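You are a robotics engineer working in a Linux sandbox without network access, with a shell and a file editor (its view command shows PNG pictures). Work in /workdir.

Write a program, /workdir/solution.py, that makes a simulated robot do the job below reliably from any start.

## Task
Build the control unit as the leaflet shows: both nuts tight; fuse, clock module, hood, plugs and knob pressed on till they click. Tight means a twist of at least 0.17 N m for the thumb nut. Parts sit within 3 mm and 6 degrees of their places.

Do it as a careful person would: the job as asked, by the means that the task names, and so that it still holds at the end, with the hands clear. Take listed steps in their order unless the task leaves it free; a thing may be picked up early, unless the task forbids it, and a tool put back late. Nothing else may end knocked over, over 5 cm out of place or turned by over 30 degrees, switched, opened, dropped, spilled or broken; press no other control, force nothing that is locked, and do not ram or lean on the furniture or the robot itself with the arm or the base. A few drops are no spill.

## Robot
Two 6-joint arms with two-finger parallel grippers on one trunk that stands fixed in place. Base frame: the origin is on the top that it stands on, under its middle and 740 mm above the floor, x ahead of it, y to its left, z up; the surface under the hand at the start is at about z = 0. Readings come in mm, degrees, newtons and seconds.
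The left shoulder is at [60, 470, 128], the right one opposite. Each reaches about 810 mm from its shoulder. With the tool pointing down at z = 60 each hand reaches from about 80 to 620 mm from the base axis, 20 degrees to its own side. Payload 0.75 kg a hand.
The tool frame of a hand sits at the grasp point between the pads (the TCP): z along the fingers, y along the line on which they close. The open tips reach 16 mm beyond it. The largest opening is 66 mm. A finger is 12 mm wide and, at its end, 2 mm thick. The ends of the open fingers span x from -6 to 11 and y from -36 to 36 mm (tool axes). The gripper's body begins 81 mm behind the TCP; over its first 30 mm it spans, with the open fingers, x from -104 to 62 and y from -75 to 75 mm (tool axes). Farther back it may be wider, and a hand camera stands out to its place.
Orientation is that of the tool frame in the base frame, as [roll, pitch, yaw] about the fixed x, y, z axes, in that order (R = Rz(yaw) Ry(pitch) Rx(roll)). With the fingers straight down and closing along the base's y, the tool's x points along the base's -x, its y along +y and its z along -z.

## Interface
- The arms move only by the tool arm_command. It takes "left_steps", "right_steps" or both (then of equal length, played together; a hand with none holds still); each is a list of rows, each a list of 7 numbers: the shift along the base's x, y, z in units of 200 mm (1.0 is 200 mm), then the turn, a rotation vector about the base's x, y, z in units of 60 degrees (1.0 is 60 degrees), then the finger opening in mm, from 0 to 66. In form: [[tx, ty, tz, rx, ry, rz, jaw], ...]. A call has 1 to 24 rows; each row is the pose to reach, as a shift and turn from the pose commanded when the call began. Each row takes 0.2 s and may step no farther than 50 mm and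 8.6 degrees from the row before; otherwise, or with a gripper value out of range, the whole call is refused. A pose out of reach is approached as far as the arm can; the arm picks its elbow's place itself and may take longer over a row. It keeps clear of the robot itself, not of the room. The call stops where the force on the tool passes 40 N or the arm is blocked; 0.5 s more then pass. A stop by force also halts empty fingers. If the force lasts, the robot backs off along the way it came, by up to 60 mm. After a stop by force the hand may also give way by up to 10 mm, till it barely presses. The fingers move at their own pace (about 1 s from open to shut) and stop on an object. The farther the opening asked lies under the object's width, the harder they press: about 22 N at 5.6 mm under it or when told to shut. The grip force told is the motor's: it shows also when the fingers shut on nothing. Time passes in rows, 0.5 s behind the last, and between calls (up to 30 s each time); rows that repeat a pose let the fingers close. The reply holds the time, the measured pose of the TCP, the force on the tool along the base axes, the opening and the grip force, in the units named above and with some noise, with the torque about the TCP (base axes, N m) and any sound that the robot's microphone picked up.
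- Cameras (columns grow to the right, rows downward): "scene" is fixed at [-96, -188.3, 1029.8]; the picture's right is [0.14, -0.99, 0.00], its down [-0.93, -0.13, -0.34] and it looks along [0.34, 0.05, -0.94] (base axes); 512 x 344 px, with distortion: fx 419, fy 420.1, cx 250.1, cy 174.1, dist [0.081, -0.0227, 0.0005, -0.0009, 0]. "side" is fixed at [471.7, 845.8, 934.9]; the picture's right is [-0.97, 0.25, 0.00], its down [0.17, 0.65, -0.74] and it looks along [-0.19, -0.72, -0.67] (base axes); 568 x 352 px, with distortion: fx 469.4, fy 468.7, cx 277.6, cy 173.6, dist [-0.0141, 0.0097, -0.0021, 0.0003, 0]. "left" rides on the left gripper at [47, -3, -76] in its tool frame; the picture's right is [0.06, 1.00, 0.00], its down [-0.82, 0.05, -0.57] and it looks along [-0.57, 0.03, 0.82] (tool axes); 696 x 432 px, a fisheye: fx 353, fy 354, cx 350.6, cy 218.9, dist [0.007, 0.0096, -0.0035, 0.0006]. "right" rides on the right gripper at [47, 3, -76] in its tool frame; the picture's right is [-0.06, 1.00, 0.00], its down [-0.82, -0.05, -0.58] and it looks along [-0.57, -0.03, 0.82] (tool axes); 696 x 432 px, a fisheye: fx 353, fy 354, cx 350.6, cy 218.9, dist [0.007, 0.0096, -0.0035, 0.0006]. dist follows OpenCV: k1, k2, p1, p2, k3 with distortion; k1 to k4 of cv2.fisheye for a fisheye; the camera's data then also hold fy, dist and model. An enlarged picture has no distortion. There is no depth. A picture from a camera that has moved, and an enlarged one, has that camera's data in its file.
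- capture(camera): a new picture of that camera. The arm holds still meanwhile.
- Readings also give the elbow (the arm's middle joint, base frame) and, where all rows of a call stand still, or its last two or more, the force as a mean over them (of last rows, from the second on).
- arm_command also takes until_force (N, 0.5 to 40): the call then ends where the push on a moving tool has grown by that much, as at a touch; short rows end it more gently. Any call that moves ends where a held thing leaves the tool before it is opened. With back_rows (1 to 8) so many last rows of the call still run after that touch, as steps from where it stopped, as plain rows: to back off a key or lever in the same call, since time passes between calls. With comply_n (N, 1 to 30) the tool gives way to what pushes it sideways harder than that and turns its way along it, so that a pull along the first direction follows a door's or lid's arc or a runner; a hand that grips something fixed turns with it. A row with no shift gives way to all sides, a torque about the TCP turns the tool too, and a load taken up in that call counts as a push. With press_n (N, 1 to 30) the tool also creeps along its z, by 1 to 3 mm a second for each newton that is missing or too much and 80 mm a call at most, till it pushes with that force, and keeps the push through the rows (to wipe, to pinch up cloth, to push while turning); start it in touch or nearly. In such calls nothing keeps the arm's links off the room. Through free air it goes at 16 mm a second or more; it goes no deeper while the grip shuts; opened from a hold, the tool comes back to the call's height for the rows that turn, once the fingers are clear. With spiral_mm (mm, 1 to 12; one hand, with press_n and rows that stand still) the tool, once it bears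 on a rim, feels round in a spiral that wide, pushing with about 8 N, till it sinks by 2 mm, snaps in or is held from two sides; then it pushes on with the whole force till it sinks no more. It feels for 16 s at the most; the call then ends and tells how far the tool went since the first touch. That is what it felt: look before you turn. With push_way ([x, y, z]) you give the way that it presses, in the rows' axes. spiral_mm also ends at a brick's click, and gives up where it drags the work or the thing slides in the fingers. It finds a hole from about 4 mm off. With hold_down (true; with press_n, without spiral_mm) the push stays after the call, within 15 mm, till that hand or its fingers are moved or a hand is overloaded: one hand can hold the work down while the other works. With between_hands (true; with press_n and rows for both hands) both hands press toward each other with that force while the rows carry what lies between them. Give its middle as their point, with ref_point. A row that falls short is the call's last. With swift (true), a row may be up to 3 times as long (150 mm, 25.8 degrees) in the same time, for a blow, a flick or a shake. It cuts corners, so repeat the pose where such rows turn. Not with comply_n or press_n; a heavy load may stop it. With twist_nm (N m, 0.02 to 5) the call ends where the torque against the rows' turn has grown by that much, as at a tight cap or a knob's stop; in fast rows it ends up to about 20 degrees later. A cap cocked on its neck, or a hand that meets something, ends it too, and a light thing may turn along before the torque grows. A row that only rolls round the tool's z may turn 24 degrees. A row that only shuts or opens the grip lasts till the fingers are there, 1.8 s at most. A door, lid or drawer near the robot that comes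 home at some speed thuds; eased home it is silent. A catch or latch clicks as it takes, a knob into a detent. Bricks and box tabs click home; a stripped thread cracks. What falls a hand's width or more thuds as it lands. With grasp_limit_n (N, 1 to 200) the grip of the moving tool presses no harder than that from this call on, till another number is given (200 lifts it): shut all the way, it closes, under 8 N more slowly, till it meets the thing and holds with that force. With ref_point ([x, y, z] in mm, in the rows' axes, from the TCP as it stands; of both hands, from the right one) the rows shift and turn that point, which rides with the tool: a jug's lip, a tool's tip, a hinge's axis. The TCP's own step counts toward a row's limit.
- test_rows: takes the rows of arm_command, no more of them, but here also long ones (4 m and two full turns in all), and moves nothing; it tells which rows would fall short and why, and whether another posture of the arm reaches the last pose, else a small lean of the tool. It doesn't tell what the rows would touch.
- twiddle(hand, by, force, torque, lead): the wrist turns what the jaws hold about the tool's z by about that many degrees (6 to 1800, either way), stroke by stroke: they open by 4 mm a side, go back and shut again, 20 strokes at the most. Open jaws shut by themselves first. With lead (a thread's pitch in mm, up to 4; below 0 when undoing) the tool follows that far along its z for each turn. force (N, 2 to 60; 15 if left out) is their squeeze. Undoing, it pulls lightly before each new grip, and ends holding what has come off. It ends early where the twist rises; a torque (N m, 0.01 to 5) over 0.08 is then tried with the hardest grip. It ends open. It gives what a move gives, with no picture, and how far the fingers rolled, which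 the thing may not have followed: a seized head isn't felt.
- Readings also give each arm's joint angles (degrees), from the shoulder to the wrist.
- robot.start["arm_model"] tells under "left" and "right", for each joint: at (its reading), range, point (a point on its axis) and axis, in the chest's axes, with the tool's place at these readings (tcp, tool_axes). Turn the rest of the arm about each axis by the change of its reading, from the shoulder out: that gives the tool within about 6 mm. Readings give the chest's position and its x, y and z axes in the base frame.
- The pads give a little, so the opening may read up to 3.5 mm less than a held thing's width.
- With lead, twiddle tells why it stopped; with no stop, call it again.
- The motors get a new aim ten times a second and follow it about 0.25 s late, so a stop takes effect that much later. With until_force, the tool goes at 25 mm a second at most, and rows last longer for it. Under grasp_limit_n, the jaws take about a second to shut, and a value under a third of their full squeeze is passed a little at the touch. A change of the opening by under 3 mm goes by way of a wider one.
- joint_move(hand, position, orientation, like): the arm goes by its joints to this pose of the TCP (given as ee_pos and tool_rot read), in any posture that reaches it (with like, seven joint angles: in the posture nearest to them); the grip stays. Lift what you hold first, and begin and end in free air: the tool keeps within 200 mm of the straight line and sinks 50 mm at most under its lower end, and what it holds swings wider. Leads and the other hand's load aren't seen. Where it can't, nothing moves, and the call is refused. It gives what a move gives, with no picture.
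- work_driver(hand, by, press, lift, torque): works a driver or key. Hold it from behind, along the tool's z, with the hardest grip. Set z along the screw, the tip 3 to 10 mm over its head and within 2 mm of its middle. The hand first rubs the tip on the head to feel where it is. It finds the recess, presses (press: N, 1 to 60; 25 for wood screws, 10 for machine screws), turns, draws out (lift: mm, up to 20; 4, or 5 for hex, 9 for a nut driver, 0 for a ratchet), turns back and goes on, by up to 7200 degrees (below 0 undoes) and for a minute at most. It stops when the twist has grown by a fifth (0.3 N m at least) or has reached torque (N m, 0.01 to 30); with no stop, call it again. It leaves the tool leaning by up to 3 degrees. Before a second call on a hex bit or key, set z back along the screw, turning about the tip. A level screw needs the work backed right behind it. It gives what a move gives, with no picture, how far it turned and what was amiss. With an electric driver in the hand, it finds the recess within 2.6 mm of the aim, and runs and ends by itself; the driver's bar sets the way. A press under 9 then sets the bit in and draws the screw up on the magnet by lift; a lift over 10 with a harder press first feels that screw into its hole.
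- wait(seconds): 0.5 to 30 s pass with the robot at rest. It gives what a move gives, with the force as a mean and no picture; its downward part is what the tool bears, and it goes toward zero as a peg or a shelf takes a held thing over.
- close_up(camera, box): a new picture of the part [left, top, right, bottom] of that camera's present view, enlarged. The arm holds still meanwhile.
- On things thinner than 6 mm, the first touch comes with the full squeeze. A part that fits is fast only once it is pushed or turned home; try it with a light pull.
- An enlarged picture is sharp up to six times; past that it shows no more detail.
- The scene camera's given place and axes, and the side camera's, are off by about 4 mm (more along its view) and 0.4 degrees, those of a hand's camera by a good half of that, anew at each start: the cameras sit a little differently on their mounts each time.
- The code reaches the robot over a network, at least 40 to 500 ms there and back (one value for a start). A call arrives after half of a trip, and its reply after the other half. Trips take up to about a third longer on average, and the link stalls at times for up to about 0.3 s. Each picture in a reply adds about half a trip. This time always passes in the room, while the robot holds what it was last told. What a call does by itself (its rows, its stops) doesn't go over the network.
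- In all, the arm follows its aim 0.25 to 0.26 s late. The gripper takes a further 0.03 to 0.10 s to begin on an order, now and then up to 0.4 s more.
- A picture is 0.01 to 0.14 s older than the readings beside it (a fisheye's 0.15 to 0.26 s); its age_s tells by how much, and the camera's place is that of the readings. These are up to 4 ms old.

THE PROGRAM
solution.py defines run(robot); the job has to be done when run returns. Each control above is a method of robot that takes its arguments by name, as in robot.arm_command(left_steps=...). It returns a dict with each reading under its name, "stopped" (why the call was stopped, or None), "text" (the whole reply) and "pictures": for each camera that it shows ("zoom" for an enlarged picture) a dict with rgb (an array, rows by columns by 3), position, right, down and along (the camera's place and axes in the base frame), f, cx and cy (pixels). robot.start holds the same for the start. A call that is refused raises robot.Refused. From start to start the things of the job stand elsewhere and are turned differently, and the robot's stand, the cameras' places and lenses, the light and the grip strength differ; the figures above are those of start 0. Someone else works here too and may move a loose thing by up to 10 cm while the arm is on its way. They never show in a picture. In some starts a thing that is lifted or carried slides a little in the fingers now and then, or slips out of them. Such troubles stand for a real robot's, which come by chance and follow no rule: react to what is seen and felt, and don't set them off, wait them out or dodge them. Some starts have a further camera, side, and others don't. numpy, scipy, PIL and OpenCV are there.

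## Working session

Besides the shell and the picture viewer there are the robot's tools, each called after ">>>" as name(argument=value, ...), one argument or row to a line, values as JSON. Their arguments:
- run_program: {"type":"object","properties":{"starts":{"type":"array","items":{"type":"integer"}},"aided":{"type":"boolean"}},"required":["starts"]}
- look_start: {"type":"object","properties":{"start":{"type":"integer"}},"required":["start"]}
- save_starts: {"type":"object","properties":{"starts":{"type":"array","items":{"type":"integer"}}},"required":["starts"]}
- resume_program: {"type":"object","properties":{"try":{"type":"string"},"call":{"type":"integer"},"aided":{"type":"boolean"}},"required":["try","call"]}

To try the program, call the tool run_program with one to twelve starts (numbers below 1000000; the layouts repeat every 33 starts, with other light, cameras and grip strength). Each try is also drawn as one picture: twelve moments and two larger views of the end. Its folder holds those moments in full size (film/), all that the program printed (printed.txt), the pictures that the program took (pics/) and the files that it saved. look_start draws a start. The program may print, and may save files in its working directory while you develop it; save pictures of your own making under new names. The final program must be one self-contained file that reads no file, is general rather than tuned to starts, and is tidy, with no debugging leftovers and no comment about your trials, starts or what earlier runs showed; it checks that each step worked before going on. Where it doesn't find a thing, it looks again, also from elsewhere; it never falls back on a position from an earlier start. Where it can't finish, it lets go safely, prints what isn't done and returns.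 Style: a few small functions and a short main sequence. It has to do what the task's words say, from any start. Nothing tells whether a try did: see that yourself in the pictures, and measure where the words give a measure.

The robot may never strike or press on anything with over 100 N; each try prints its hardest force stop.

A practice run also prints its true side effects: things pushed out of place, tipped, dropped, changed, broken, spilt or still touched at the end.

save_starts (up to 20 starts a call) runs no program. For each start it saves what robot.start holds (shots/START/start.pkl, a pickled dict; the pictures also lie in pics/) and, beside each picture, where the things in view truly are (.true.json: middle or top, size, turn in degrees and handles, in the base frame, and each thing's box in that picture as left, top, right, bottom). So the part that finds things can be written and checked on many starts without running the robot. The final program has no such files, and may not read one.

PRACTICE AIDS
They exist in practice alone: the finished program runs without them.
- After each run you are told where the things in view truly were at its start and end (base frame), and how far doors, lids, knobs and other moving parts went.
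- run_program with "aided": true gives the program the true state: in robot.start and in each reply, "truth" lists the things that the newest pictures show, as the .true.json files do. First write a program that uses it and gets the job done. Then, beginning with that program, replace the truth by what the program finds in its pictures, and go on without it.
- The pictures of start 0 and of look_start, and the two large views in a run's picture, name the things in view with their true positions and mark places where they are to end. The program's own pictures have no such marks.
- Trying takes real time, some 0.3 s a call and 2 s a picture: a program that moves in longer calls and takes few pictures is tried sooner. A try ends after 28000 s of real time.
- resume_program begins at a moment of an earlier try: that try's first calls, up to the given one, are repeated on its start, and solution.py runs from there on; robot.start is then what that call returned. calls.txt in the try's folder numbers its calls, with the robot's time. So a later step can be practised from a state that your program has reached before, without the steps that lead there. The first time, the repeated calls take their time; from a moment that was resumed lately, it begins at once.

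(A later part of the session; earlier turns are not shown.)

View /workdir/pics/m1.png

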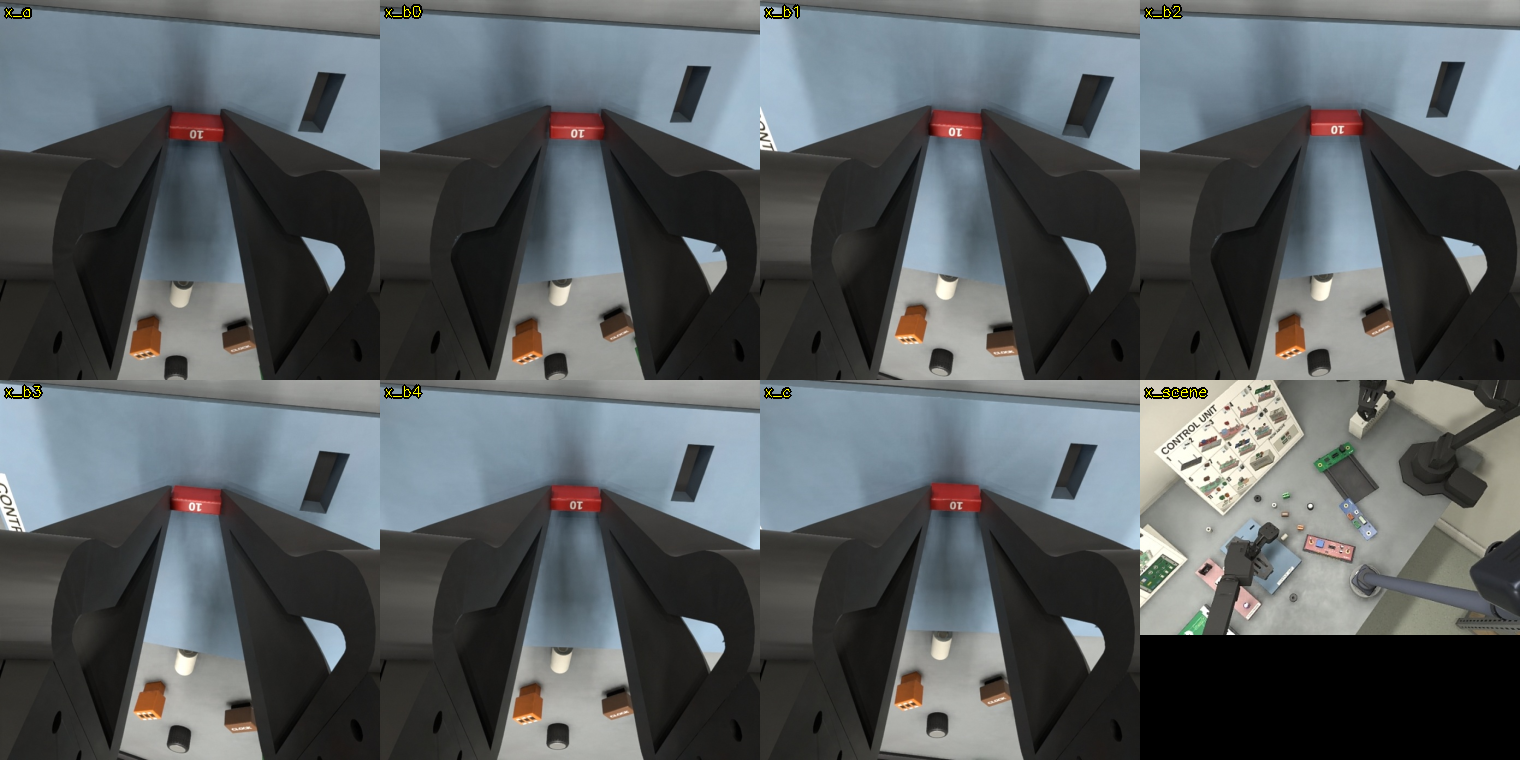

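```bash
cd /workdir && ls src dev && wc -l src/* && cat src/a_geometry.py src/b_shapes.py src/c_parts.py
```

```text
dev:
D.py
S.py
__pycache__
ba.py
build.py
driver.py
ed.py
fit1.py
fit2.py
fit3.py
kin.py
lg.sh
mont.py
res.sh
resume.py
show.py
sol_steps1.py
t_blob.py
t_cal.py
t_cal2.py
t_col.py
t_cover.py
t_dims.py
t_find.py
t_fit.py
t_fit2.py
t_fit3.py
t_furn.py
t_furn2.py
t_grip.py
t_inv.py
t_jl.py
t_jr.py
t_map.py
t_meas.py
t_mot.py
t_ortho.py
t_ov.py
t_plan.py
t_press.py
t_recal.py
t_scale.py
t_seed.py
t_seed2.py
t_show.py
t_survey.py
t_true.py
t_wall.py
x_rock.py
xl.py

src:
a_geometry.py
b_shapes.py
c_parts.py
d_views.py
e_fitting.py
e_search.py
f_arms.py
g_calibration.py
h_survey.py
i_planning.py
j_bench.py
k_handling.py
l_nuts.py
m_main.py
   97 src/a_geometry.py
  177 src/b_shapes.py
   64 src/c_parts.py
   58 src/d_views.py
  108 src/e_fitting.py
  178 src/e_search.py
  228 src/f_arms.py
   88 src/g_calibration.py
   78 src/h_survey.py
  138 src/i_planning.py
  229 src/j_bench.py
  221 src/k_handling.py
  112 src/l_nuts.py
   70 src/m_main.py
 1846 total
"""Builds the control unit shown on the leaflet.

Lengths are in mm and angles in degrees. A pose is a 4 x 4 matrix in the base frame.
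"""
import functools
import itertools
from dataclasses import dataclass, field

import cv2
import numpy as np
from scipy.spatial.transform import Rotation

# ---------------------------------------------------------------- geometry

X, Y, Z = np.eye(3)
DOWN = np.diag([-1.0, 1.0, -1.0, 1.0])


def unit(v):
    return v / np.sqrt(np.einsum('...i,...i->...', v, v) + 1e-18)[..., None]


def shift(*offset):
    pose = np.eye(4)
    pose[:3, 3] = offset
    return pose


def turn(rotvec):
    pose = np.tile(np.eye(4), np.shape(rotvec)[:-1] + (1, 1))
    pose[..., :3, :3] = Rotation.from_rotvec(rotvec, degrees=True).as_matrix()
    return pose


def rotvec(pose):
    return Rotation.from_matrix(pose[:3, :3]).as_rotvec(degrees=True)


def inverse(pose):
    return np.linalg.inv(pose)


def apply(pose, points):
    return np.asarray(points) @ pose[:3, :3].T + pose[:3, 3]


def nudged(pose, step):
    """The pose shifted by step[:3] and turned about its own origin by step[3:], in base axes."""
    moved = turn(step[3:]) @ pose
    moved[:3, 3] = pose[:3, 3] + step[:3]
    return moved


def gap(start, end):
    """The step that takes one pose to the other."""
    return np.r_[end[:3, 3] - start[:3, 3], rotvec(end[:3, :3] @ start[:3, :3].T)]


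def raised(pose, height):
    return shift(0, 0, height) @ pose


def angle(a, b):
    return np.degrees(np.arccos(np.clip(unit(a) @ unit(b), -1, 1)))


def align(a, b):
    """The least turn that takes one direction to the other."""
    return turn(angle(a, b) * unit(np.cross(a, b + 1e-6 * X + 1e-7 * Z * (a[0] != 0))))


def wrap(degrees):
    return (degrees + 180) % 360 - 180


# ---------------------------------------------------------------- kinematics

JOINT_RANGE = np.array([[-175, 175], [-104, 70], [24, 178], [-175, 175], [15, 126], [-175, 175]])
UPPER_ARM, FOREARM, HAND = np.array([60.0, 0, 300]), 300.0, 199.7


def forward(shoulder, q):
    """The tool's pose at the joint angles q."""
    return (shift(*shoulder) @ turn(Z * q[0]) @ turn(Y * q[1]) @ shift(*UPPER_ARM) @ turn(Y * q[2])
            @ shift(0, 0, FOREARM) @ turn(Z * q[3]) @ turn(Y * q[4]) @ turn(Z * q[5]) @ shift(0, 0, HAND))


def joints(shoulder, pose):
    """The joint angles (elbow up) that give a pose, or a stack of poses, or that come nearest."""
    x, y, z = (pose[..., :3, 3] - HAND * pose[..., :3, 2] - shoulder).T
    upper, crank = np.linalg.norm(UPPER_ARM), np.arctan2(UPPER_ARM[0], UPPER_ARM[2])
    bend = np.arccos(np.clip((x ** 2 + y ** 2 + z ** 2 - upper ** 2 - FOREARM ** 2) / (2 * upper * FOREARM), -1, 0.98))
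    slope = np.arctan2(np.hypot(x, y), z) - np.arctan2(FOREARM * np.sin(bend), upper + FOREARM * np.cos(bend))
    waist = np.arctan2(y, x)
    r = (turn(-np.degrees(slope + bend)[..., None] * Y) @ turn(-np.degrees(waist)[..., None] * Z) @ pose).T
    wrist = np.arctan2(r[2, 1], r[2, 0]), np.arccos(np.clip(r[2, 2], -1, 1)), np.arctan2(r[1, 2], -r[0, 2])
    return np.degrees([waist, slope - crank, bend + crank, *wrist]).T


# ---------------------------------------------------------------- shapes

SKIN = 0.03


def prism(colour, outline, z, taper=(0, 0)):
    """A convex block. The taper draws its lower outline in along x and y, or, below zero, its upper one."""
    middle, taper = outline.mean(0), np.array(taper)
    inward = (middle - outline) / (np.ptp(outline, axis=0) / 2)
    return (colour, np.insert(outline + inward * np.maximum(taper, 0), 2, z[0], axis=1),
            np.insert(outline + inward * np.maximum(-taper, 0), 2, z[1], axis=1))


def box(colour, x, y, length, width, *z, **taper):
    """With a single z it is a flat mark on a face."""
    corners = np.array([[-1, -1], [1, -1], [1, 1], [-1, 1]]) * [length / 2, width / 2]
    return prism(colour, corners + [x, y], z if len(z) == 2 else (z[0], z[0] + 0.1), **taper)


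def disc(colour, x, y, diameter, *z, **taper):
    around = np.linspace(0, 2 * np.pi, 20, endpoint=False)
    corners = 0.506 * diameter * np.c_[np.cos(around), np.sin(around)]
    return prism(colour, corners + [x, y], z if len(z) == 2 else (z[0], z[0] + 0.1), **taper)


class Solid:
    """Convex blocks, kept as the planes that bound them."""

    def __init__(self, blocks):
        self.blocks, planes = blocks, []
        for _, low, high in blocks:
            sides = unit(np.cross(np.roll(low + high, -1, axis=0) - low - high, high - low))
            normals = np.vstack([-Z, Z, sides])
            planes.append(np.c_[normals, (normals * np.vstack([low[0], high[0], low])).sum(1)])
        self.firsts = np.cumsum([0] + [len(p) for p in planes[:-1]])
        self.normals, self.levels = np.vstack(planes)[:, :3], np.vstack(planes)[:, 3]
        self.corners = np.vstack([outline for block in blocks for outline in block[1:]])
        self.centre, self.size = (self.corners.min(0) + self.corners.max(0)) / 2, np.ptp(self.corners, axis=0)
        self.radius = np.linalg.norm(self.corners - self.centre, axis=1).max()
        self.small = self.radius < 30

    def hides(self, points, eye):
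        rays, to_centre = points - eye, self.centre - eye
        near = (rays @ to_centre) ** 2 > np.einsum('ij,ij->i', rays, rays) * (to_centre @ to_centre - self.radius ** 2)
        if not near.any():
            return near
        start = (self.normals @ points[near].T - self.levels[:, None] + SKIN).astype(np.float32)
        end = (self.normals @ eye - self.levels + SKIN).astype(np.float32)[:, None]
        crossing = start / (start - end + 1e-9)
        enters = np.maximum.reduceat(np.where(start > 0, np.where(end > 0, 2, crossing), 0), self.firsts)
        leaves = np.minimum.reduceat(np.where(end > 0, crossing, 1), self.firsts)
        near[near] = (enters < leaves).any(0)
        return near


@dataclass
class Spots:
    """Points of a shape, each with the faces that meet there; along is zero for a point within a face."""
    points: np.ndarray
    along: np.ndarray
    faces: np.ndarray
    colours: np.ndarray

    def __getitem__(self, chosen):
        return Spots(self.points[chosen], self.along[chosen], self.faces[chosen], self.colours[chosen])


class Shape(Solid):
    """A solid with spots on its edges and faces, by which it is found in pictures."""

    def __init__(self, *blocks, spacing=1.0):
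        super().__init__(blocks)
        self.spacing, self.random = spacing, np.random.default_rng(0)
        self.edges, self.faces = self._spread(self._edge_spots), self._spread(self._face_spots)

    def _spread(self, spots_of):
        rows = [(*spot, list(COLOURS).index(colour)) for (colour, low, high), first in zip(self.blocks, self.firsts)
                for spot in spots_of(low, high, first)]
        return Spots(*map(np.array, zip(*rows)))[self.random.permutation(len(rows))]

    def _edge_spots(self, low, high, first):
        for i in range(len(low)):
            side, before, after = first + 2 + i, first + 2 + (i - 1) % len(low), (i + 1) % len(low)
            edges = [(high[i], high[after], first + 1), (low[i], low[after], first), (low[i], high[i], before)]
            for a, b, other in edges[:3 if high[0, 2] - low[0, 2] > 0.2 else 1]:
                count = max(1, round(np.linalg.norm(b - a) / self.spacing))
                yield from ((a + (b - a) * (k + 0.5) / count, unit(b - a), (side, other)) for k in range(count))

    def _face_spots(self, low, high, first):
        sides = [np.array([low[i - 1], low[i], high[i], high[i - 1]]) for i in [*range(1, len(low)), 0]]
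        for face, outline in enumerate([low, high, *sides], first):
            for b, c in zip(outline[1:], outline[2:]):
                area = np.linalg.norm(np.cross(b - outline[0], c - outline[0])) / 2
                for weights in self.random.dirichlet([1, 1, 1], int(area / (1.5 * self.spacing) ** 2 + self.random.random())):
                    yield weights @ [outline[0], b, c], np.zeros(3), (face, face)

    def in_sight(self, spots, eye, limit):
        """Up to so many of the spots, seen from the eye. A round wall shows an edge only at its outline."""
        normals = self.normals[spots.faces]
        facing = np.einsum('nfk,nk->nf', normals, unit(eye - spots.points))
        smooth = (normals[:, 0] * normals[:, 1]).sum(1) > 0.93
        on_edge = np.where(smooth, facing[:, 0] * facing[:, 1] < 0, facing.max(1) > 0)
        on_face = facing[:, 0] > 0.15 + 0.85 * (np.arange(len(facing)) * 0.618 % 1)
        spots = spots[np.flatnonzero(on_edge if spots is self.edges else on_face)[:limit]]
        return spots[~self.hides(spots.points, eye)]


@dataclass(eq=False)
class Thing:
    """A shape at a pose."""
    shape: Solid
    pose: np.ndarray
    kind: str = ''

    def at(self, pose):
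        return Thing(self.shape, pose, self.kind)

    @property
    def centre(self):
        return apply(self.pose, self.shape.centre)

    @property
    def corners(self):
        return apply(self.pose, self.shape.corners)

    def own(self, points):
        """The points in the thing's own axes."""
        return (points - self.pose[:3, 3]) @ self.pose[:3, :3]

    def relief(self):
        """The corner of a grid of whole mm under the thing, and the height of its top at each point of that."""
        low, high = np.floor(self.corners.min(0)).astype(int), np.ceil(self.corners.max(0)).astype(int)
        grid = np.stack(np.mgrid[low[0]:high[0] + 1, low[1]:high[1] + 1, 0:1], -1)[:, :, 0]
        slopes = self.shape.normals @ self.pose[2, :3] + 1e-7
        heights = np.float32((self.shape.levels - self.own(grid) @ self.shape.normals.T) / slopes)
        tops = np.minimum.reduceat(np.where(slopes > 0, heights, np.inf), self.shape.firsts, axis=2)
        bottoms = np.maximum.reduceat(np.where(slopes < 0, heights, -np.inf), self.shape.firsts, axis=2)
        return low[:2], np.where(tops > bottoms, tops, -np.inf).max(2)

    def hides(self, points, eye):
        return self.shape.hides(self.own(points), self.own(eye))


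@functools.cache
def hand(opening, inner):
    """The gripper in its tool frame, with the room that its fingers sweep in closing to the inner width."""
    levels = [(-72, -28, 29, 6, 27.5), (-50, -28, 29, 5.3, 27.5), (-31, -21, 20, 3.8, 23.3), (0, -8.5, 12.3, 1.3, 9), (15.5, -1.6, 8.4, 0, 1.7)]
    blocks = [box('any', 0, 0, 50, 158, -104, -69), box('any', 42, 0, 48, 30, -100, -74, taper=(-9, 0)),
              box('any', -66, 0, 96, 54, -135, -93, taper=(-14, 0)), box('any', 0, 0, 70, 70, -225, -96)]
    for side in (-1, 1):
        outlines = []
        for z, back, front, inside, outside in levels:
            near, far = sorted([side * (inner / 2 + inside), side * (opening / 2 + outside)])
            outlines.append(np.array([[back, near, z], [front, near, z], [front, far, z], [back, far, z]]))
        blocks += [('any', low, high) for low, high in zip(outlines, outlines[1:])]
    return Solid(blocks)


@functools.cache
def fingers(opening):
    return Solid(hand(opening + 4, opening - 2).blocks[4:])


@functools.cache
def hand_points(opening, inner):
    """Points all over the gripper, closer together at the fingertips."""
    points = []
    for _, low, high in hand(opening, inner).blocks:
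        corners = np.array([low, high])[:, [[0, 1], [3, 2]]]
        steps = [np.linspace(0, 1, 2 + int(size / (1.5 if high[0, 2] > 0 else 5))) for size in np.ptp(corners, axis=(0, 1, 2))]
        x, y, z = (np.c_[1 - t, t] for t in steps)
        surface = np.pad(np.zeros([len(t) - 2 for t in steps], bool), 1, constant_values=True)
        points.append(np.einsum('ic,jb,ka,abcd->ijkd', x, y, z, corners)[surface])
    return np.vstack(points)


# ---------------------------------------------------------------- the parts, each in the axes it has in the finished unit

# Hue, its spread, saturation from and to, brightness from and to; the bench is grey and of brightness 1.
COLOURS = {
    'any': (0, 999, -1, 2, -1, 9), 'black': (0, 999, -1, 0.35, -1, 0.62), 'dark': (0, 999, -1, 0.35, -1, 0.8),
    'pale': (0, 999, -1, 0.3, 1.1, 9), 'cream': (0, 999, -1, 0.35, 0.8, 9), 'ivory': (0, 999, -1, 0.35, 0.55, 9),
    'red': (358, 14, 0.25, 2, 0.2, 9), 'orange': (24, 12, 0.38, 2, 0.3, 9), 'brown': (19, 16, 0.15, 0.55, 0.2, 9),
    'yellow': (48, 22, 0.2, 2, 0.7, 9), 'green': (132, 30, 0.18, 2, 0.15, 9), 'blue': (219, 14, 0.3, 2, 0.2, 9),
    'sky': (208, 16, 0.15, 0.5, 0.15, 9), 'pink': (350, 20, 0.12, 0.4, 0.3, 9),
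}
FURNITURE = ('tray', 'foam', 'rack')
POSTS = [(-62, 3), (62, 3)]


def board(colour, *components):
    rings = [disc(tint, *post, size, z) for post in POSTS for tint, size, z in [('yellow', 14.4, 1.6), ('any', 6.8, 1.65)]]
    return Shape(box(colour, 0, 0, 156, 46, 0, 1.6), *rings, *components, spacing=2)


def plug(colour, ways):
    length = 5.08 * ways + 3.3
    marks = [box('any', 5.08 * (way - (ways - 1) / 2), 0, 3.3, 4.3, 26) for way in range(ways)]
    return Shape(box(colour, 0, 0, length, 12.6, 10.3, 26), box(colour, 0, 0, length - 3, 7.8, 2, 10.3),
                 box(colour, 0, 0, length - 3, 7.8, 0, 2, taper=(1, 1)), *marks)


HEADER_RIMS = [box('green', -15, 14, 26, 13, 19.8), box('green', -15, 14, 21.8, 8.6, 19.9),
               box('orange', 19, 14, 21, 13, 19.8), box('orange', 19, 14, 16.6, 8.6, 19.9)]
SHAPES = {
    'base': Shape(box('yellow', 0, -21.5, 90, 3.3, 10.8), box('dark', 0, 0, 170, 57.8, 0, 6.6), box('dark', 0, 0, 164, 52.6, 6.6, 10.8),
                  box('dark', 0, 0, 7.7, 35.7, 10.8, 15), *[disc('dark', *post, 15.5, 10.8, 15) for post in POSTS],
                  *[disc('any', *post, 5.9, 15, 71) for post in POSTS],
                  *[disc('any', *post, 5.9, 71, 72, taper=(-0.8, -0.8)) for post in POSTS], spacing=2),
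    'supply board': board('red', box('blue', -32, 3, 23.7, 21.8, 1.6, 17.5), box('black', 8, 3, 23, 8.8, 1.6, 9.4),
                          disc('any', 41, 11.5, 8.4, 1.6, 14.3), disc('any', 41, -4.5, 8.4, 1.6, 14.3), box('black', -4, -16, 9.8, 4.2, 1.6, 3)),
    'logic board': board('green', box('black', 38, 6, 15.8, 18.4, 1.6, 16.6), box('black', 4, 3, 24.8, 10.8, 1.6, 9.6),
                         box('black', -30, 6, 17.8, 14, 1.6, 3)),
    'display board': board('blue', box('green', -15, 14, 26, 13, 1.6, 19.9), box('green', -15, 14, 21.8, 8.6, 19.9),
                           box('orange', 19, 14, 21, 13, 1.6, 19.9), box('orange', 19, 14, 16.6, 8.6, 19.9),
                           box('black', -16, -10, 31.6, 14.7, 1.6, 19.4), box('any', -16, -10, 28.2, 11.2, 19.4),
                           box('any', 19, -11, 11.8, 11.8, 1.6, 8.5), disc('any', 19, -11, 6, 8.5, 32)),
    'hood': Shape(box('cream', 0, 0, 170, 58, 0, 77), box('any', -15, 14, 28.6, 15.5, 77), box('any', 19, 14, 23.6, 15.5, 77),
                  box('any', -16, -10, 34.6, 17.5, 77), disc('any', 19, -11, 9.9, 77), spacing=2.5),
    'terminals': Shape(*HEADER_RIMS, disc('any', 19, -11, 6, 21.5, 32)),  # what the hood leaves to be seen of the display board
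    'spacer': Shape(disc('ivory', 0, 0, 14, 0, 22), disc('any', 0, 0, 7, 22), disc('any', 0, 0, 7, -0.1, 0.15)),
    'nut': Shape(disc('black', 0, 0, 23.8, 5, 13), disc('black', 0, 0, 13.7, 0, 5), disc('black', 0, 0, 7.2, 13),
                 disc('black', 0, 0, 7.2, -0.1, 0.15)),
    'knob': Shape(disc('black', 0, 0, 21.7, 0, 16), disc('pale', 0, 0, 15.8, 16), disc('black', 0, 0, 7, -0.1, 0.15)),
    'fuse': Shape(box('red', 0, 0, 18.7, 4.8, 7, 19), *[box('any', x, 0, 5, 1.2, 2, 7) for x in (-4.65, 4.65)],
                  *[box('any', x, 0, 5, 1.2, 0.4, 2, taper=(1.2, 0.3)) for x in (-4.65, 4.65)]),
    'clock module': Shape(box('brown', 0, 0, 23.4, 13.5, 6.8, 18.5), box('black', 0, 0, 17.8, 4.4, 1.5, 6.8),
                          box('black', 0, 0, 17.8, 4.4, 0, 1.5, taper=(1, 1))),
    'green plug': plug('green', 4),
    'orange plug': plug('orange', 3),
    'tray': Shape(box('sky', 0, 0, 226, 140, 0, 14), box('cream', -107, 0, 11, 71, 14), box('dark', 87, 47, 9, 18, 14),
                  box('dark', 87, -48, 5, 19, 14), box('dark', 29, 47, 9, 22, 14), spacing=3),
    'foam': Shape(box('pink', 0, 0, 230, 60, 0, 12), box('black', 91, 0, 16, 36, 12, 48), box('cream', 30, 0, 13, 29, 12, 36),
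                  disc('any', -31, 0, 17, 12, 25), disc('any', -85, 0, 14, 12, 36), box('cream', -108, 0, 11, 54, 12), spacing=3),
    'rack': Shape(box('dark', 0, 0, 215, 130, 0, 3), *[box('dark', 0, y, 215, 6, 3, 13) for y in (-48, 48)], spacing=3),
    'jig': Solid([box('any', 0, 135, 190, 170, 0, 40)]),  # that of another job, beside the foam
    'leaflet': Solid([('any', box('any', 0, 0, 8, 425, 0)[1], box('any', 150, 0, 8, 425, 260)[1])]),
}
```

```bash
cd /workdir && cat src/d_views.py src/e_fitting.py src/e_search.py
```

```text
# ---------------------------------------------------------------- cameras

LENS_SIZE = np.array([696, 432])
FISHEYE_OFFSET = 0.75  # pixels by which a whole picture lies beside the enlarged ones


class View:
    """A hand camera's picture with the pose that it was truly taken from."""

    def __init__(self, picture, pose):
        self.rgb, self.pose, self.blurred = picture['rgb'], pose, {}
        self.focal = np.array([picture['f'], picture.get('fy', picture['f'])])
        self.dist = picture['dist'] if picture.get('model') == 'fisheye' else None
        self.centre = np.array([picture['cx'], picture['cy']]) - (0 if self.dist is None else FISHEYE_OFFSET)

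    @property
    def eye(self):
        return self.pose[:3, 3]

    def _stretch(self, theta):
        return 1 + sum(k * theta ** (2 * i + 2) for i, k in enumerate(self.dist))

    def pixels(self, points):
        p = (np.asarray(points) - self.eye) @ self.pose[:3, :3]
        if self.dist is None:
            return p[..., :2] / np.maximum(p[..., 2:], 1e-3) * self.focal + self.centre
        theta = np.minimum(np.arctan2(np.linalg.norm(p[..., :2], axis=-1, keepdims=True), p[..., 2:]), 1.5)
        return unit(p[..., :2]) * theta * self._stretch(theta) * self.focal + self.centre

    def shows(self, points):
        pixels = self.pixels(points)
        return np.all((pixels > 4) & (pixels < np.array(self.rgb.shape[1::-1]) - 5), axis=-1)

    def tones(self, pixels, blur):
        """The colours at a table of pixels, as multiples of the bench's grey."""
        level = int(2 * np.log2(max(blur, 0.7) / 0.7))
        if level not in self.blurred:
            self.blurred[level] = cv2.GaussianBlur(self.rgb, (0, 0), 0.7 * 2 ** (level / 2))
        colours = cv2.remap(self.blurred[level], pixels.astype(np.float32), None, cv2.INTER_LINEAR, borderMode=cv2.BORDER_REPLICATE)
        return colours / np.float32(self.arm.grey)

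    def rays(self, pixels):
        """Directions in the camera's own axes."""
        xy = (np.asarray(pixels, float) - self.centre) / self.focal
        if self.dist is None:
            return unit(np.c_[xy, np.ones(len(xy))])
        theta = radius = np.linalg.norm(xy, axis=-1, keepdims=True)
        for _ in range(6):
            theta = radius / self._stretch(theta)
        return np.c_[unit(xy) * np.sin(theta), np.cos(theta)]


def picture_axes(picture):
    axes = np.eye(4)
    axes[:3, :3] = Rotation.from_matrix(np.c_[picture['right'], picture['down'], picture['along']]).as_matrix()
    return axes


# ---------------------------------------------------------------- fitting a shape to pictures

def likeness(tones, colours):
    """From 0 to 1, how well the tones agree with the colours, given by their numbers."""
    hue, saturation, value = np.moveaxis(cv2.cvtColor(tones, cv2.COLOR_RGB2HSV), -1, 0)
    middle, spread, dull, vivid, dim, bright = np.moveaxis(np.float32(list(COLOURS.values()))[colours], -1, 0)
    margins = [(spread - abs(wrap(hue - middle))) / 8, (saturation - dull) / 0.12, (vivid - saturation) / 0.12,
               (value - dim) / 0.3, (bright - value) / 0.4]
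    return np.clip(0.5 + np.min(margins, axis=0), 0, 1)


def seen(thing, spots, view, cover, limit=700):
    """Those of the thing's spots that the view shows, and where they are."""
    spots = thing.shape.in_sight(spots, thing.own(view.eye), limit)
    points = apply(thing.pose, spots.points)
    free = view.shows(points)
    for other in [*view.cover, *cover]:
        if other is not thing:
            free[free] = ~other.hides(points[free], view.eye)
    return spots[free], points[free]


def outward(thing, spots, eye):
    """For spots on edges, the direction across the edge and across the line of sight, away from their block."""
    across = unit(np.cross(spots.along, thing.own(eye) - spots.points))
    side = np.sign((across * thing.shape.normals[spots.faces].sum(1)).sum(1) + 1e-9)
    return across * side[:, None] @ thing.pose[:3, :3].T


def edge_offsets(view, spots, points, across, reach):
    """Looks across each edge for steps of colour: their offsets in mm, their strengths, and the width of a step."""
    start = view.pixels(points)
    way = view.pixels(points + 0.1 * across) * 10 - start * 10
    scale = np.median(np.linalg.norm(way, axis=1))
    step = max(reach / 12, 0.6 / scale)
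    offsets = step * np.arange(-int(reach / step) - 4, int(reach / step) + 5)
    tones = view.tones(start[:, None] + offsets[:, None] * way[:, None], 0.8 * step * scale)
    shades = np.log(tones + 0.15)
    change = np.linalg.norm(shades[:, 2:] - shades[:, :-2], axis=2)
    before, peak, after = change[:, 1:-3], change[:, 2:-2], change[:, 3:-1]
    exact = offsets[3:-3] + step * 0.5 * (before - after) / np.minimum(before + after - 2 * peak, -1e-6)
    own = likeness(np.ascontiguousarray(tones[:, :-6]), spots.colours[:, None])
    strength = ((peak > before) & (peak >= after)) * peak ** 2 / (peak ** 2 + 0.12 ** 2) * (0.4 + 0.6 * own)
    return np.clip(exact, -99, 99), strength, step


def fit(things, views, reach, cover=(), spread=(10, 10, 10, 15, 15, 15), axes=np.eye(4)):
    """The things, moved as one so that their edges meet those in the views, from up to reach mm away.

    The spread tells how far they may be off, in the given axes. All views but the last may be a little off too.
    """
    pivot, moved = shift(*things[0].centre), things
    frame = np.kron(np.eye(2), axes[:3, :3])
    trust = np.diag(np.full(6 + 2 * len(views), 0.5 ** -2))
    trust[:6, :6], trust[-2:, -2:] = frame @ np.diag(np.array(spread, float) ** -2) @ frame.T, 1e4 * np.eye(2)
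    state = np.zeros(len(trust))
    for span in np.geomspace(reach, 0.8, 2 + int(np.log2(reach))):
        rows = []
        for (i, view), thing in itertools.product(enumerate(views), moved):
            spots, points = seen(thing, thing.shape.edges, view, [*cover, *moved])
            if len(points) >= 8:
                across, slope = outward(thing, spots, view.eye), np.zeros((len(points), len(state)))
                slope[:, :6] = np.c_[across, np.radians(np.cross(points - moved[0].centre, across))]
                slope[:, 6 + 2 * i:8 + 2 * i] = across @ view.pose[:3, :2]
                slack = view.pose[:3, :2] @ state[6 + 2 * i:8 + 2 * i]
                offset, strength, step = edge_offsets(view, spots, points + slack, across, span)
                padding = ((0, 0), (0, 30 - offset.shape[1]))
                rows.append((slope, np.pad(offset, padding), np.pad(strength, padding), np.full(len(points), step)))
        if rows:
            state += agreeing_step(*map(np.concatenate, zip(*rows)), span, trust, state)
            moved = [thing.at(nudged(pivot, state[:6]) @ inverse(pivot) @ thing.pose) for thing in things]
    return moved


def agreeing_step(slope, offsets, strengths, steps, span, trust, state):
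    """The step on which most edges agree, each choosing the nearest strong one of its offsets."""
    move, rows = np.zeros(len(state)), np.arange(len(slope))
    for width in np.geomspace(0.6 * span, 0.2 * span, 6):
        width = np.maximum(width, steps)
        appeal = strengths * np.exp(-0.5 * ((offsets - (slope @ move)[:, None]) / width[:, None]) ** 2)
        best = appeal.argmax(1)
        weight = appeal[rows, best] / (3 * width) ** 2
        move = np.linalg.solve(slope.T @ (slope * weight[:, None]) + trust,
                               slope.T @ (weight * offsets[rows, best]) - trust @ state)
    return move


def outline(thing, views, cover=()):
    """From 0 to 1, how well the views bear out the thing's edges."""
    edges = [np.zeros(5)]
    for view in views:
        spots, points = seen(thing, thing.shape.edges, view, cover)
        if len(points) >= 8:
            offsets, strengths, step = edge_offsets(view, spots, points, outward(thing, spots, view.eye), 1.5)
            edges.append((strengths * np.exp(-0.5 * (offsets / max(0.5, 1.2 * step)) ** 2)).max(1))
    return np.concatenate(edges).mean()


def agreement(thing, views, cover=()):
    """From 0 to 1, how well the views bear out the thing's edges and colours."""
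    colours = [np.zeros(5)]
    for view in views:
        spots, points = seen(thing, thing.shape.faces, view, cover, 400)
        if len(points) >= 8:
            colours.append(likeness(view.tones(view.pixels(points)[None], 1), spots.colours)[0][spots.colours > 0])
    return outline(thing, views, cover) * np.concatenate(colours).mean()


# ---------------------------------------------------------------- searching for a shape

MAP_STEP = 2
MAP = np.stack(np.meshgrid(np.arange(-20, 680, MAP_STEP), np.arange(-680, 440, MAP_STEP), [0.0], indexing='ij'), -1)[:, :, 0]
ROUND = ('spacer', 'nut', 'knob')


def footprint(corners):
    """The cells of the map under the corners' outline."""
    outline = cv2.convexHull(np.int32(np.rint((corners[:, :2] - MAP[0, 0, :2]) / MAP_STEP)[:, ::-1]))
    return cv2.fillConvexPoly(np.zeros(MAP.shape[:2], np.uint8), outline, 1) > 0


def median(values, size):
    return cv2.medianBlur(np.uint8(np.clip(100 * values, 10, 255)), size) / np.float32(100)


def from_above(views, surface, cover=()):
    """A map of what lies at the points of the surface, from the steepest views of each, with the light evened out."""
    total, weights = 0, 1e-9
    coarse = surface[2::5, 2::5]
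    for view in views:
        hidden = np.any([thing.hides(coarse.reshape(-1, 3), view.eye) for thing in [*view.cover, *cover]], axis=0)
        free = cv2.erode(np.float32(view.shows(coarse) & ~hidden.reshape(coarse.shape[:2])), None)
        weight = cv2.resize(free * np.float32(unit(view.eye - coarse)[..., 2].clip(0, 1) ** 10), MAP.shape[1::-1])[..., None]
        total, weights = total + weight * view.tones(view.pixels(surface), 1), weights + weight
    tones = np.where(weights > 1e-4, total / weights, 1).astype(np.float32)
    return tones / cv2.resize(median(tones[2::5, 2::5, 1], 33), MAP.shape[1::-1])[..., None]


def signs(kind, tones):
    """From 0 to 1, how much each cell of a map looks like the thing."""
    if kind == 'spacer':
        return np.clip(3 * np.log(tones.min(2) / np.maximum(median(tones.min(2), 25), 0.95) + 1e-3), 0, 1)
    if kind == 'nut':
        return np.clip(2 * np.log(np.minimum(median(tones.max(2), 25), 1.05) / (tones.max(2) + 1e-3)), 0, 1)
    return likeness(tones, list(COLOURS).index('pale' if kind == 'hood' else SHAPES[kind].blocks[0][0]))


def patches(kind, maps, allowed):
    """Places and headings where a map shows a patch like the thing's first block, the likeliest first."""
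    shape = SHAPES[kind]
    half = np.full(2, 0.45 * np.sort(shape.size)[1]) if shape.small else np.ptp(shape.blocks[0][1], axis=0)[:2] / 2
    reach = int((np.hypot(*half) + 16) / MAP_STEP)
    cells = MAP_STEP * np.stack(np.mgrid[-reach:reach + 1, -reach:reach + 1], -1)
    score, best = np.zeros((2, *allowed.shape))
    for likely in [np.float32(np.where(allowed, signs(kind, tones), 0.2)) for tones in maps]:
        for heading in [0] if shape.small else range(0, 180, 4):
            outside = np.linalg.norm(cells, axis=2) - half[0] if shape.small else (abs(cells @ turn(Z * heading)[:2, :2]) - half).max(2)
            inner, ring = outside < 0, (outside > 6) & (outside < 12)
            match = cv2.filter2D(likely, -1, np.float32(inner / inner.sum() - ring / ring.sum()))
            score, best = np.maximum(match, score), np.where(match > score, heading, best)
    peaks = np.argwhere((score == cv2.dilate(score, np.ones((11, 11) if shape.small else (25, 25)))) & (score > 0.1) & (allowed | (not shape.small)))
    return [(MAP[i, j], best[i, j]) for i, j in sorted(peaks, key=lambda p: -score[tuple(p)])]


def attitudes(kind, heading=0, thorough=False):
    """The ways in which the thing may lie."""
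    if not SHAPES[kind].small:
        leans = itertools.product((-20, -10, 0, 10, 20), (-9, 0, 9)) if 'board' in kind else [(0, 0)]
        return [turn(Z * (heading + back)) @ turn([roll, pitch, 0]) for roll, pitch in leans for back in (0, 180)]
    if kind in ROUND:
        tilts = range(0, 91 if kind == 'spacer' else 181, 18) if thorough or kind != 'spacer' else (0, 90)
        return [turn(Z * way) @ turn(X * tilt) for tilt in tilts
                for way in np.linspace(0, 360, int(18 * np.sin(np.radians(tilt))) + 1, endpoint=False)]
    rests = [(0, 0, 0), (90, 0, 0), (0, 90, 0), (180, 0, 0)]
    if thorough:
        rests += [turn_ for tilt in (30, 60, 120) for turn_ in [(tilt, 0, 0), (0, tilt, 0)]] + [rotvec(turn(Y * lean) @ turn(X * 90)) for lean in (-35, 35)]
    return [turn(Z * way) @ turn(np.array(rest, float)) for rest in rests for way in range(0, 180 if rest[0] in (0, 180) and not rest[1] else 360, 15)]


class Cutout:
    """A square of a view around a place, with maps of its edges in six directions and of the shape's colours."""
    HALF = 52

    def __init__(self, view, place, scale, colours):
        self.view, self.place, self.scale, self.eye = view, place, scale, view.eye
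        self.along = unit(place - self.eye)
        right = unit(np.cross(view.pose[:3, 1], self.along))
        self.axes = np.array([right, np.cross(self.along, right)])
        pixels = view.pixels(place + scale * np.stack(np.mgrid[-self.HALF:self.HALF, -self.HALF:self.HALF], -1) @ self.axes)
        tones = view.tones(pixels, 0.5 * np.linalg.norm(pixels[self.HALF, self.HALF] - pixels[self.HALF, self.HALF + 1]))
        slopes = np.gradient(np.log(tones + 0.15), axis=(0, 1))
        edges = [np.linalg.norm(np.cos(a) * slopes[0] + np.sin(a) * slopes[1], axis=2) for a in np.arange(6) * np.pi / 6]
        edges = [e ** 4 / (np.max(edges, axis=0) ** 2 + 1e-6) / (np.max(edges, axis=0) ** 2 + 0.08 ** 2) for e in edges]
        self.edges = np.array([cv2.blur(cv2.dilate(np.float32(e), None), (2, 2)) for e in edges])
        self.colours = np.array([cv2.blur(likeness(tones, c), (3, 3)) if c in colours else tones[..., 0] for c in range(len(COLOURS))])

    def read(self, maps, layers, points, shifts):
        """For each shift of the points, the sum of what the maps hold under them."""
        rays = points - self.eye
        cells = (rays * ((self.place - self.eye) @ self.along / (rays @ self.along))[:, None]) @ self.axes.T / self.scale + self.HALF
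        strides = [2 * self.HALF, 1]
        index = (np.rint(cells) @ strides + layers * maps[0].size).astype(int)
        return maps.take(index + (np.rint(shifts @ self.axes.T / self.scale) @ strides).astype(int)[:, None], mode='clip').sum(1)


def settled(thing, relief):
    """A small part that nearly lies on a face, or nearly rests on what is under it, brought to do so."""
    if not thing.shape.small:
        return thing
    down = thing.pose[:3, :3] @ np.where(abs(thing.pose[2, :3]) < 0.16, 0, thing.pose[2, :3])
    thing = thing.at(shift(*thing.centre) @ align(down, Z) @ shift(*-thing.centre) @ thing.pose)
    clearance = thing.corners[:, 2] - relief.heights[relief.cells(thing.corners)]
    least = clearance[clearance > -4].min(initial=99)
    return thing.at(raised(thing.pose, -0.75 * least * (least < 5)))


def credit(thing, views, cover, relief):
    """The agreement, less for a small part that would stand askew, hang in the air or be sunk deeper than to its body."""
    if not thing.shape.small:
        return agreement(thing, views, cover)
    points = apply(thing.pose, thing.shape.edges.points)
    clearances = points[:, 2] - relief.heights[relief.cells(points)]
    of_body = thing.shape.edges.faces[:, 0] < thing.shape.firsts[1]
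    clearance = min(abs(clearances.min()), abs(clearances[of_body].min()) + 1)
    askew = 12 < angle(thing.pose[:3, 2], Z) % 90 < 78
    buried = thing.centre[2] < relief.heights[relief.cells(thing.centre[None])][0]
    return agreement(thing, views, cover) * (0.7 + 0.3 * np.exp(-(clearance / 3.5) ** 2)) * 0.85 ** askew * 0.4 ** buried


def search(kind, views, place, turns, cover, relief, keep=4):
    """Tries the thing at the turns, around a place and a little above it; gives the best credit and the thing there."""
    shape = SHAPES[kind]
    scale = max(0.65, shape.radius / 36)
    anchor = shape.centre if shape.small else shape.blocks[0][2].mean(0)
    steps, heights = 2.5 * scale * np.arange(-3, 4), np.arange(0, 17, 2) if shape.small or 'board' in kind else [0]
    shifts = np.array(list(itertools.product(steps, steps, heights)))
    cutouts = [Cutout(view, place + Z * (shape.size[2] / 2 + np.mean(heights)), scale, set(shape.faces.colours)) for view in views]
    tried = []
    for turned in turns:
        pose = shift(*place) @ turned @ shift(*-anchor)
        pose = raised(pose, place[2] - apply(pose, shape.corners)[:, 2].min())
        sums, counts = np.zeros((2, len(shifts))), np.full((2, 1), 5)
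        for cutout in cutouts:
            eye = apply(inverse(pose), cutout.eye)
            edges, faces = shape.in_sight(shape.edges, eye, 90), shape.in_sight(shape.faces, eye, 70)
            faces = faces[faces.colours > 0]
            way = edges.along @ pose[:3, :3].T @ cutout.axes.T
            layers = np.rint(np.arctan2(way[:, 0], -way[:, 1]) * 6 / np.pi) % 6
            sums += [cutout.read(cutout.edges, layers, apply(pose, edges.points), shifts),
                     cutout.read(cutout.colours, faces.colours, apply(pose, faces.points), shifts)]
            counts += [[len(edges.points)], [len(faces.points)]]
        score = (sums / counts).prod(0)
        tried.append((score.max(), shift(*shifts[score.argmax()]) @ pose))
    poses = [pose for _, pose in sorted(tried, key=lambda pair: -pair[0])]
    upright = [pose for pose in poses[keep:] if pose[2, 2] > 0.999][:1]
    things = [fit([Thing(shape, pose, kind)], views, 4 * scale, cover)[0] for pose in poses[:keep] + upright]
    return max(((credit(thing, views, cover, relief), thing) for thing in things), key=lambda pair: pair[0])


def best_views(views, place, count=5):
    """Near and steep views that show the place, from differing sides."""
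    def worth(view):
        sight = unit(view.eye - place)
        novelty = min([angle(sight, other.eye - place) for other in chosen] + [25])
        return novelty * sight[2] / np.linalg.norm(view.eye - place)

    around = place + 12 * np.array([X, Y, -X, -Y])
    chosen, views = [], [view for view in views if view.shows(around).all() and not view.cover[0].hides(around, view.eye).any()]
    while views and len(chosen) < count:
        chosen.insert(0, max(views, key=worth))
        views.remove(chosen[0])
    return chosen


def open_ground(kind, things):
    """The cells of the map where such a thing may lie. Only a coloured part is told from what stands on the foam."""
    taken = (MAP[..., 0] > 600) | (MAP[..., 1] > 340) | (MAP[..., 1] < (-560 if SHAPES[kind].small else -660))
    for thing in things:
        blocks = thing.shape.blocks
        if thing.kind in FURNITURE:
            blocks = blocks[1:] * (kind in ROUND and thing.kind == 'foam') if SHAPES[kind].small else blocks * (thing.kind != 'rack')
        for _, low, high in blocks:
            taken |= footprint(apply(thing.pose, np.vstack([low, high])))
    return cv2.dilate(np.uint8(taken), np.ones((3, 3))) == 0
```

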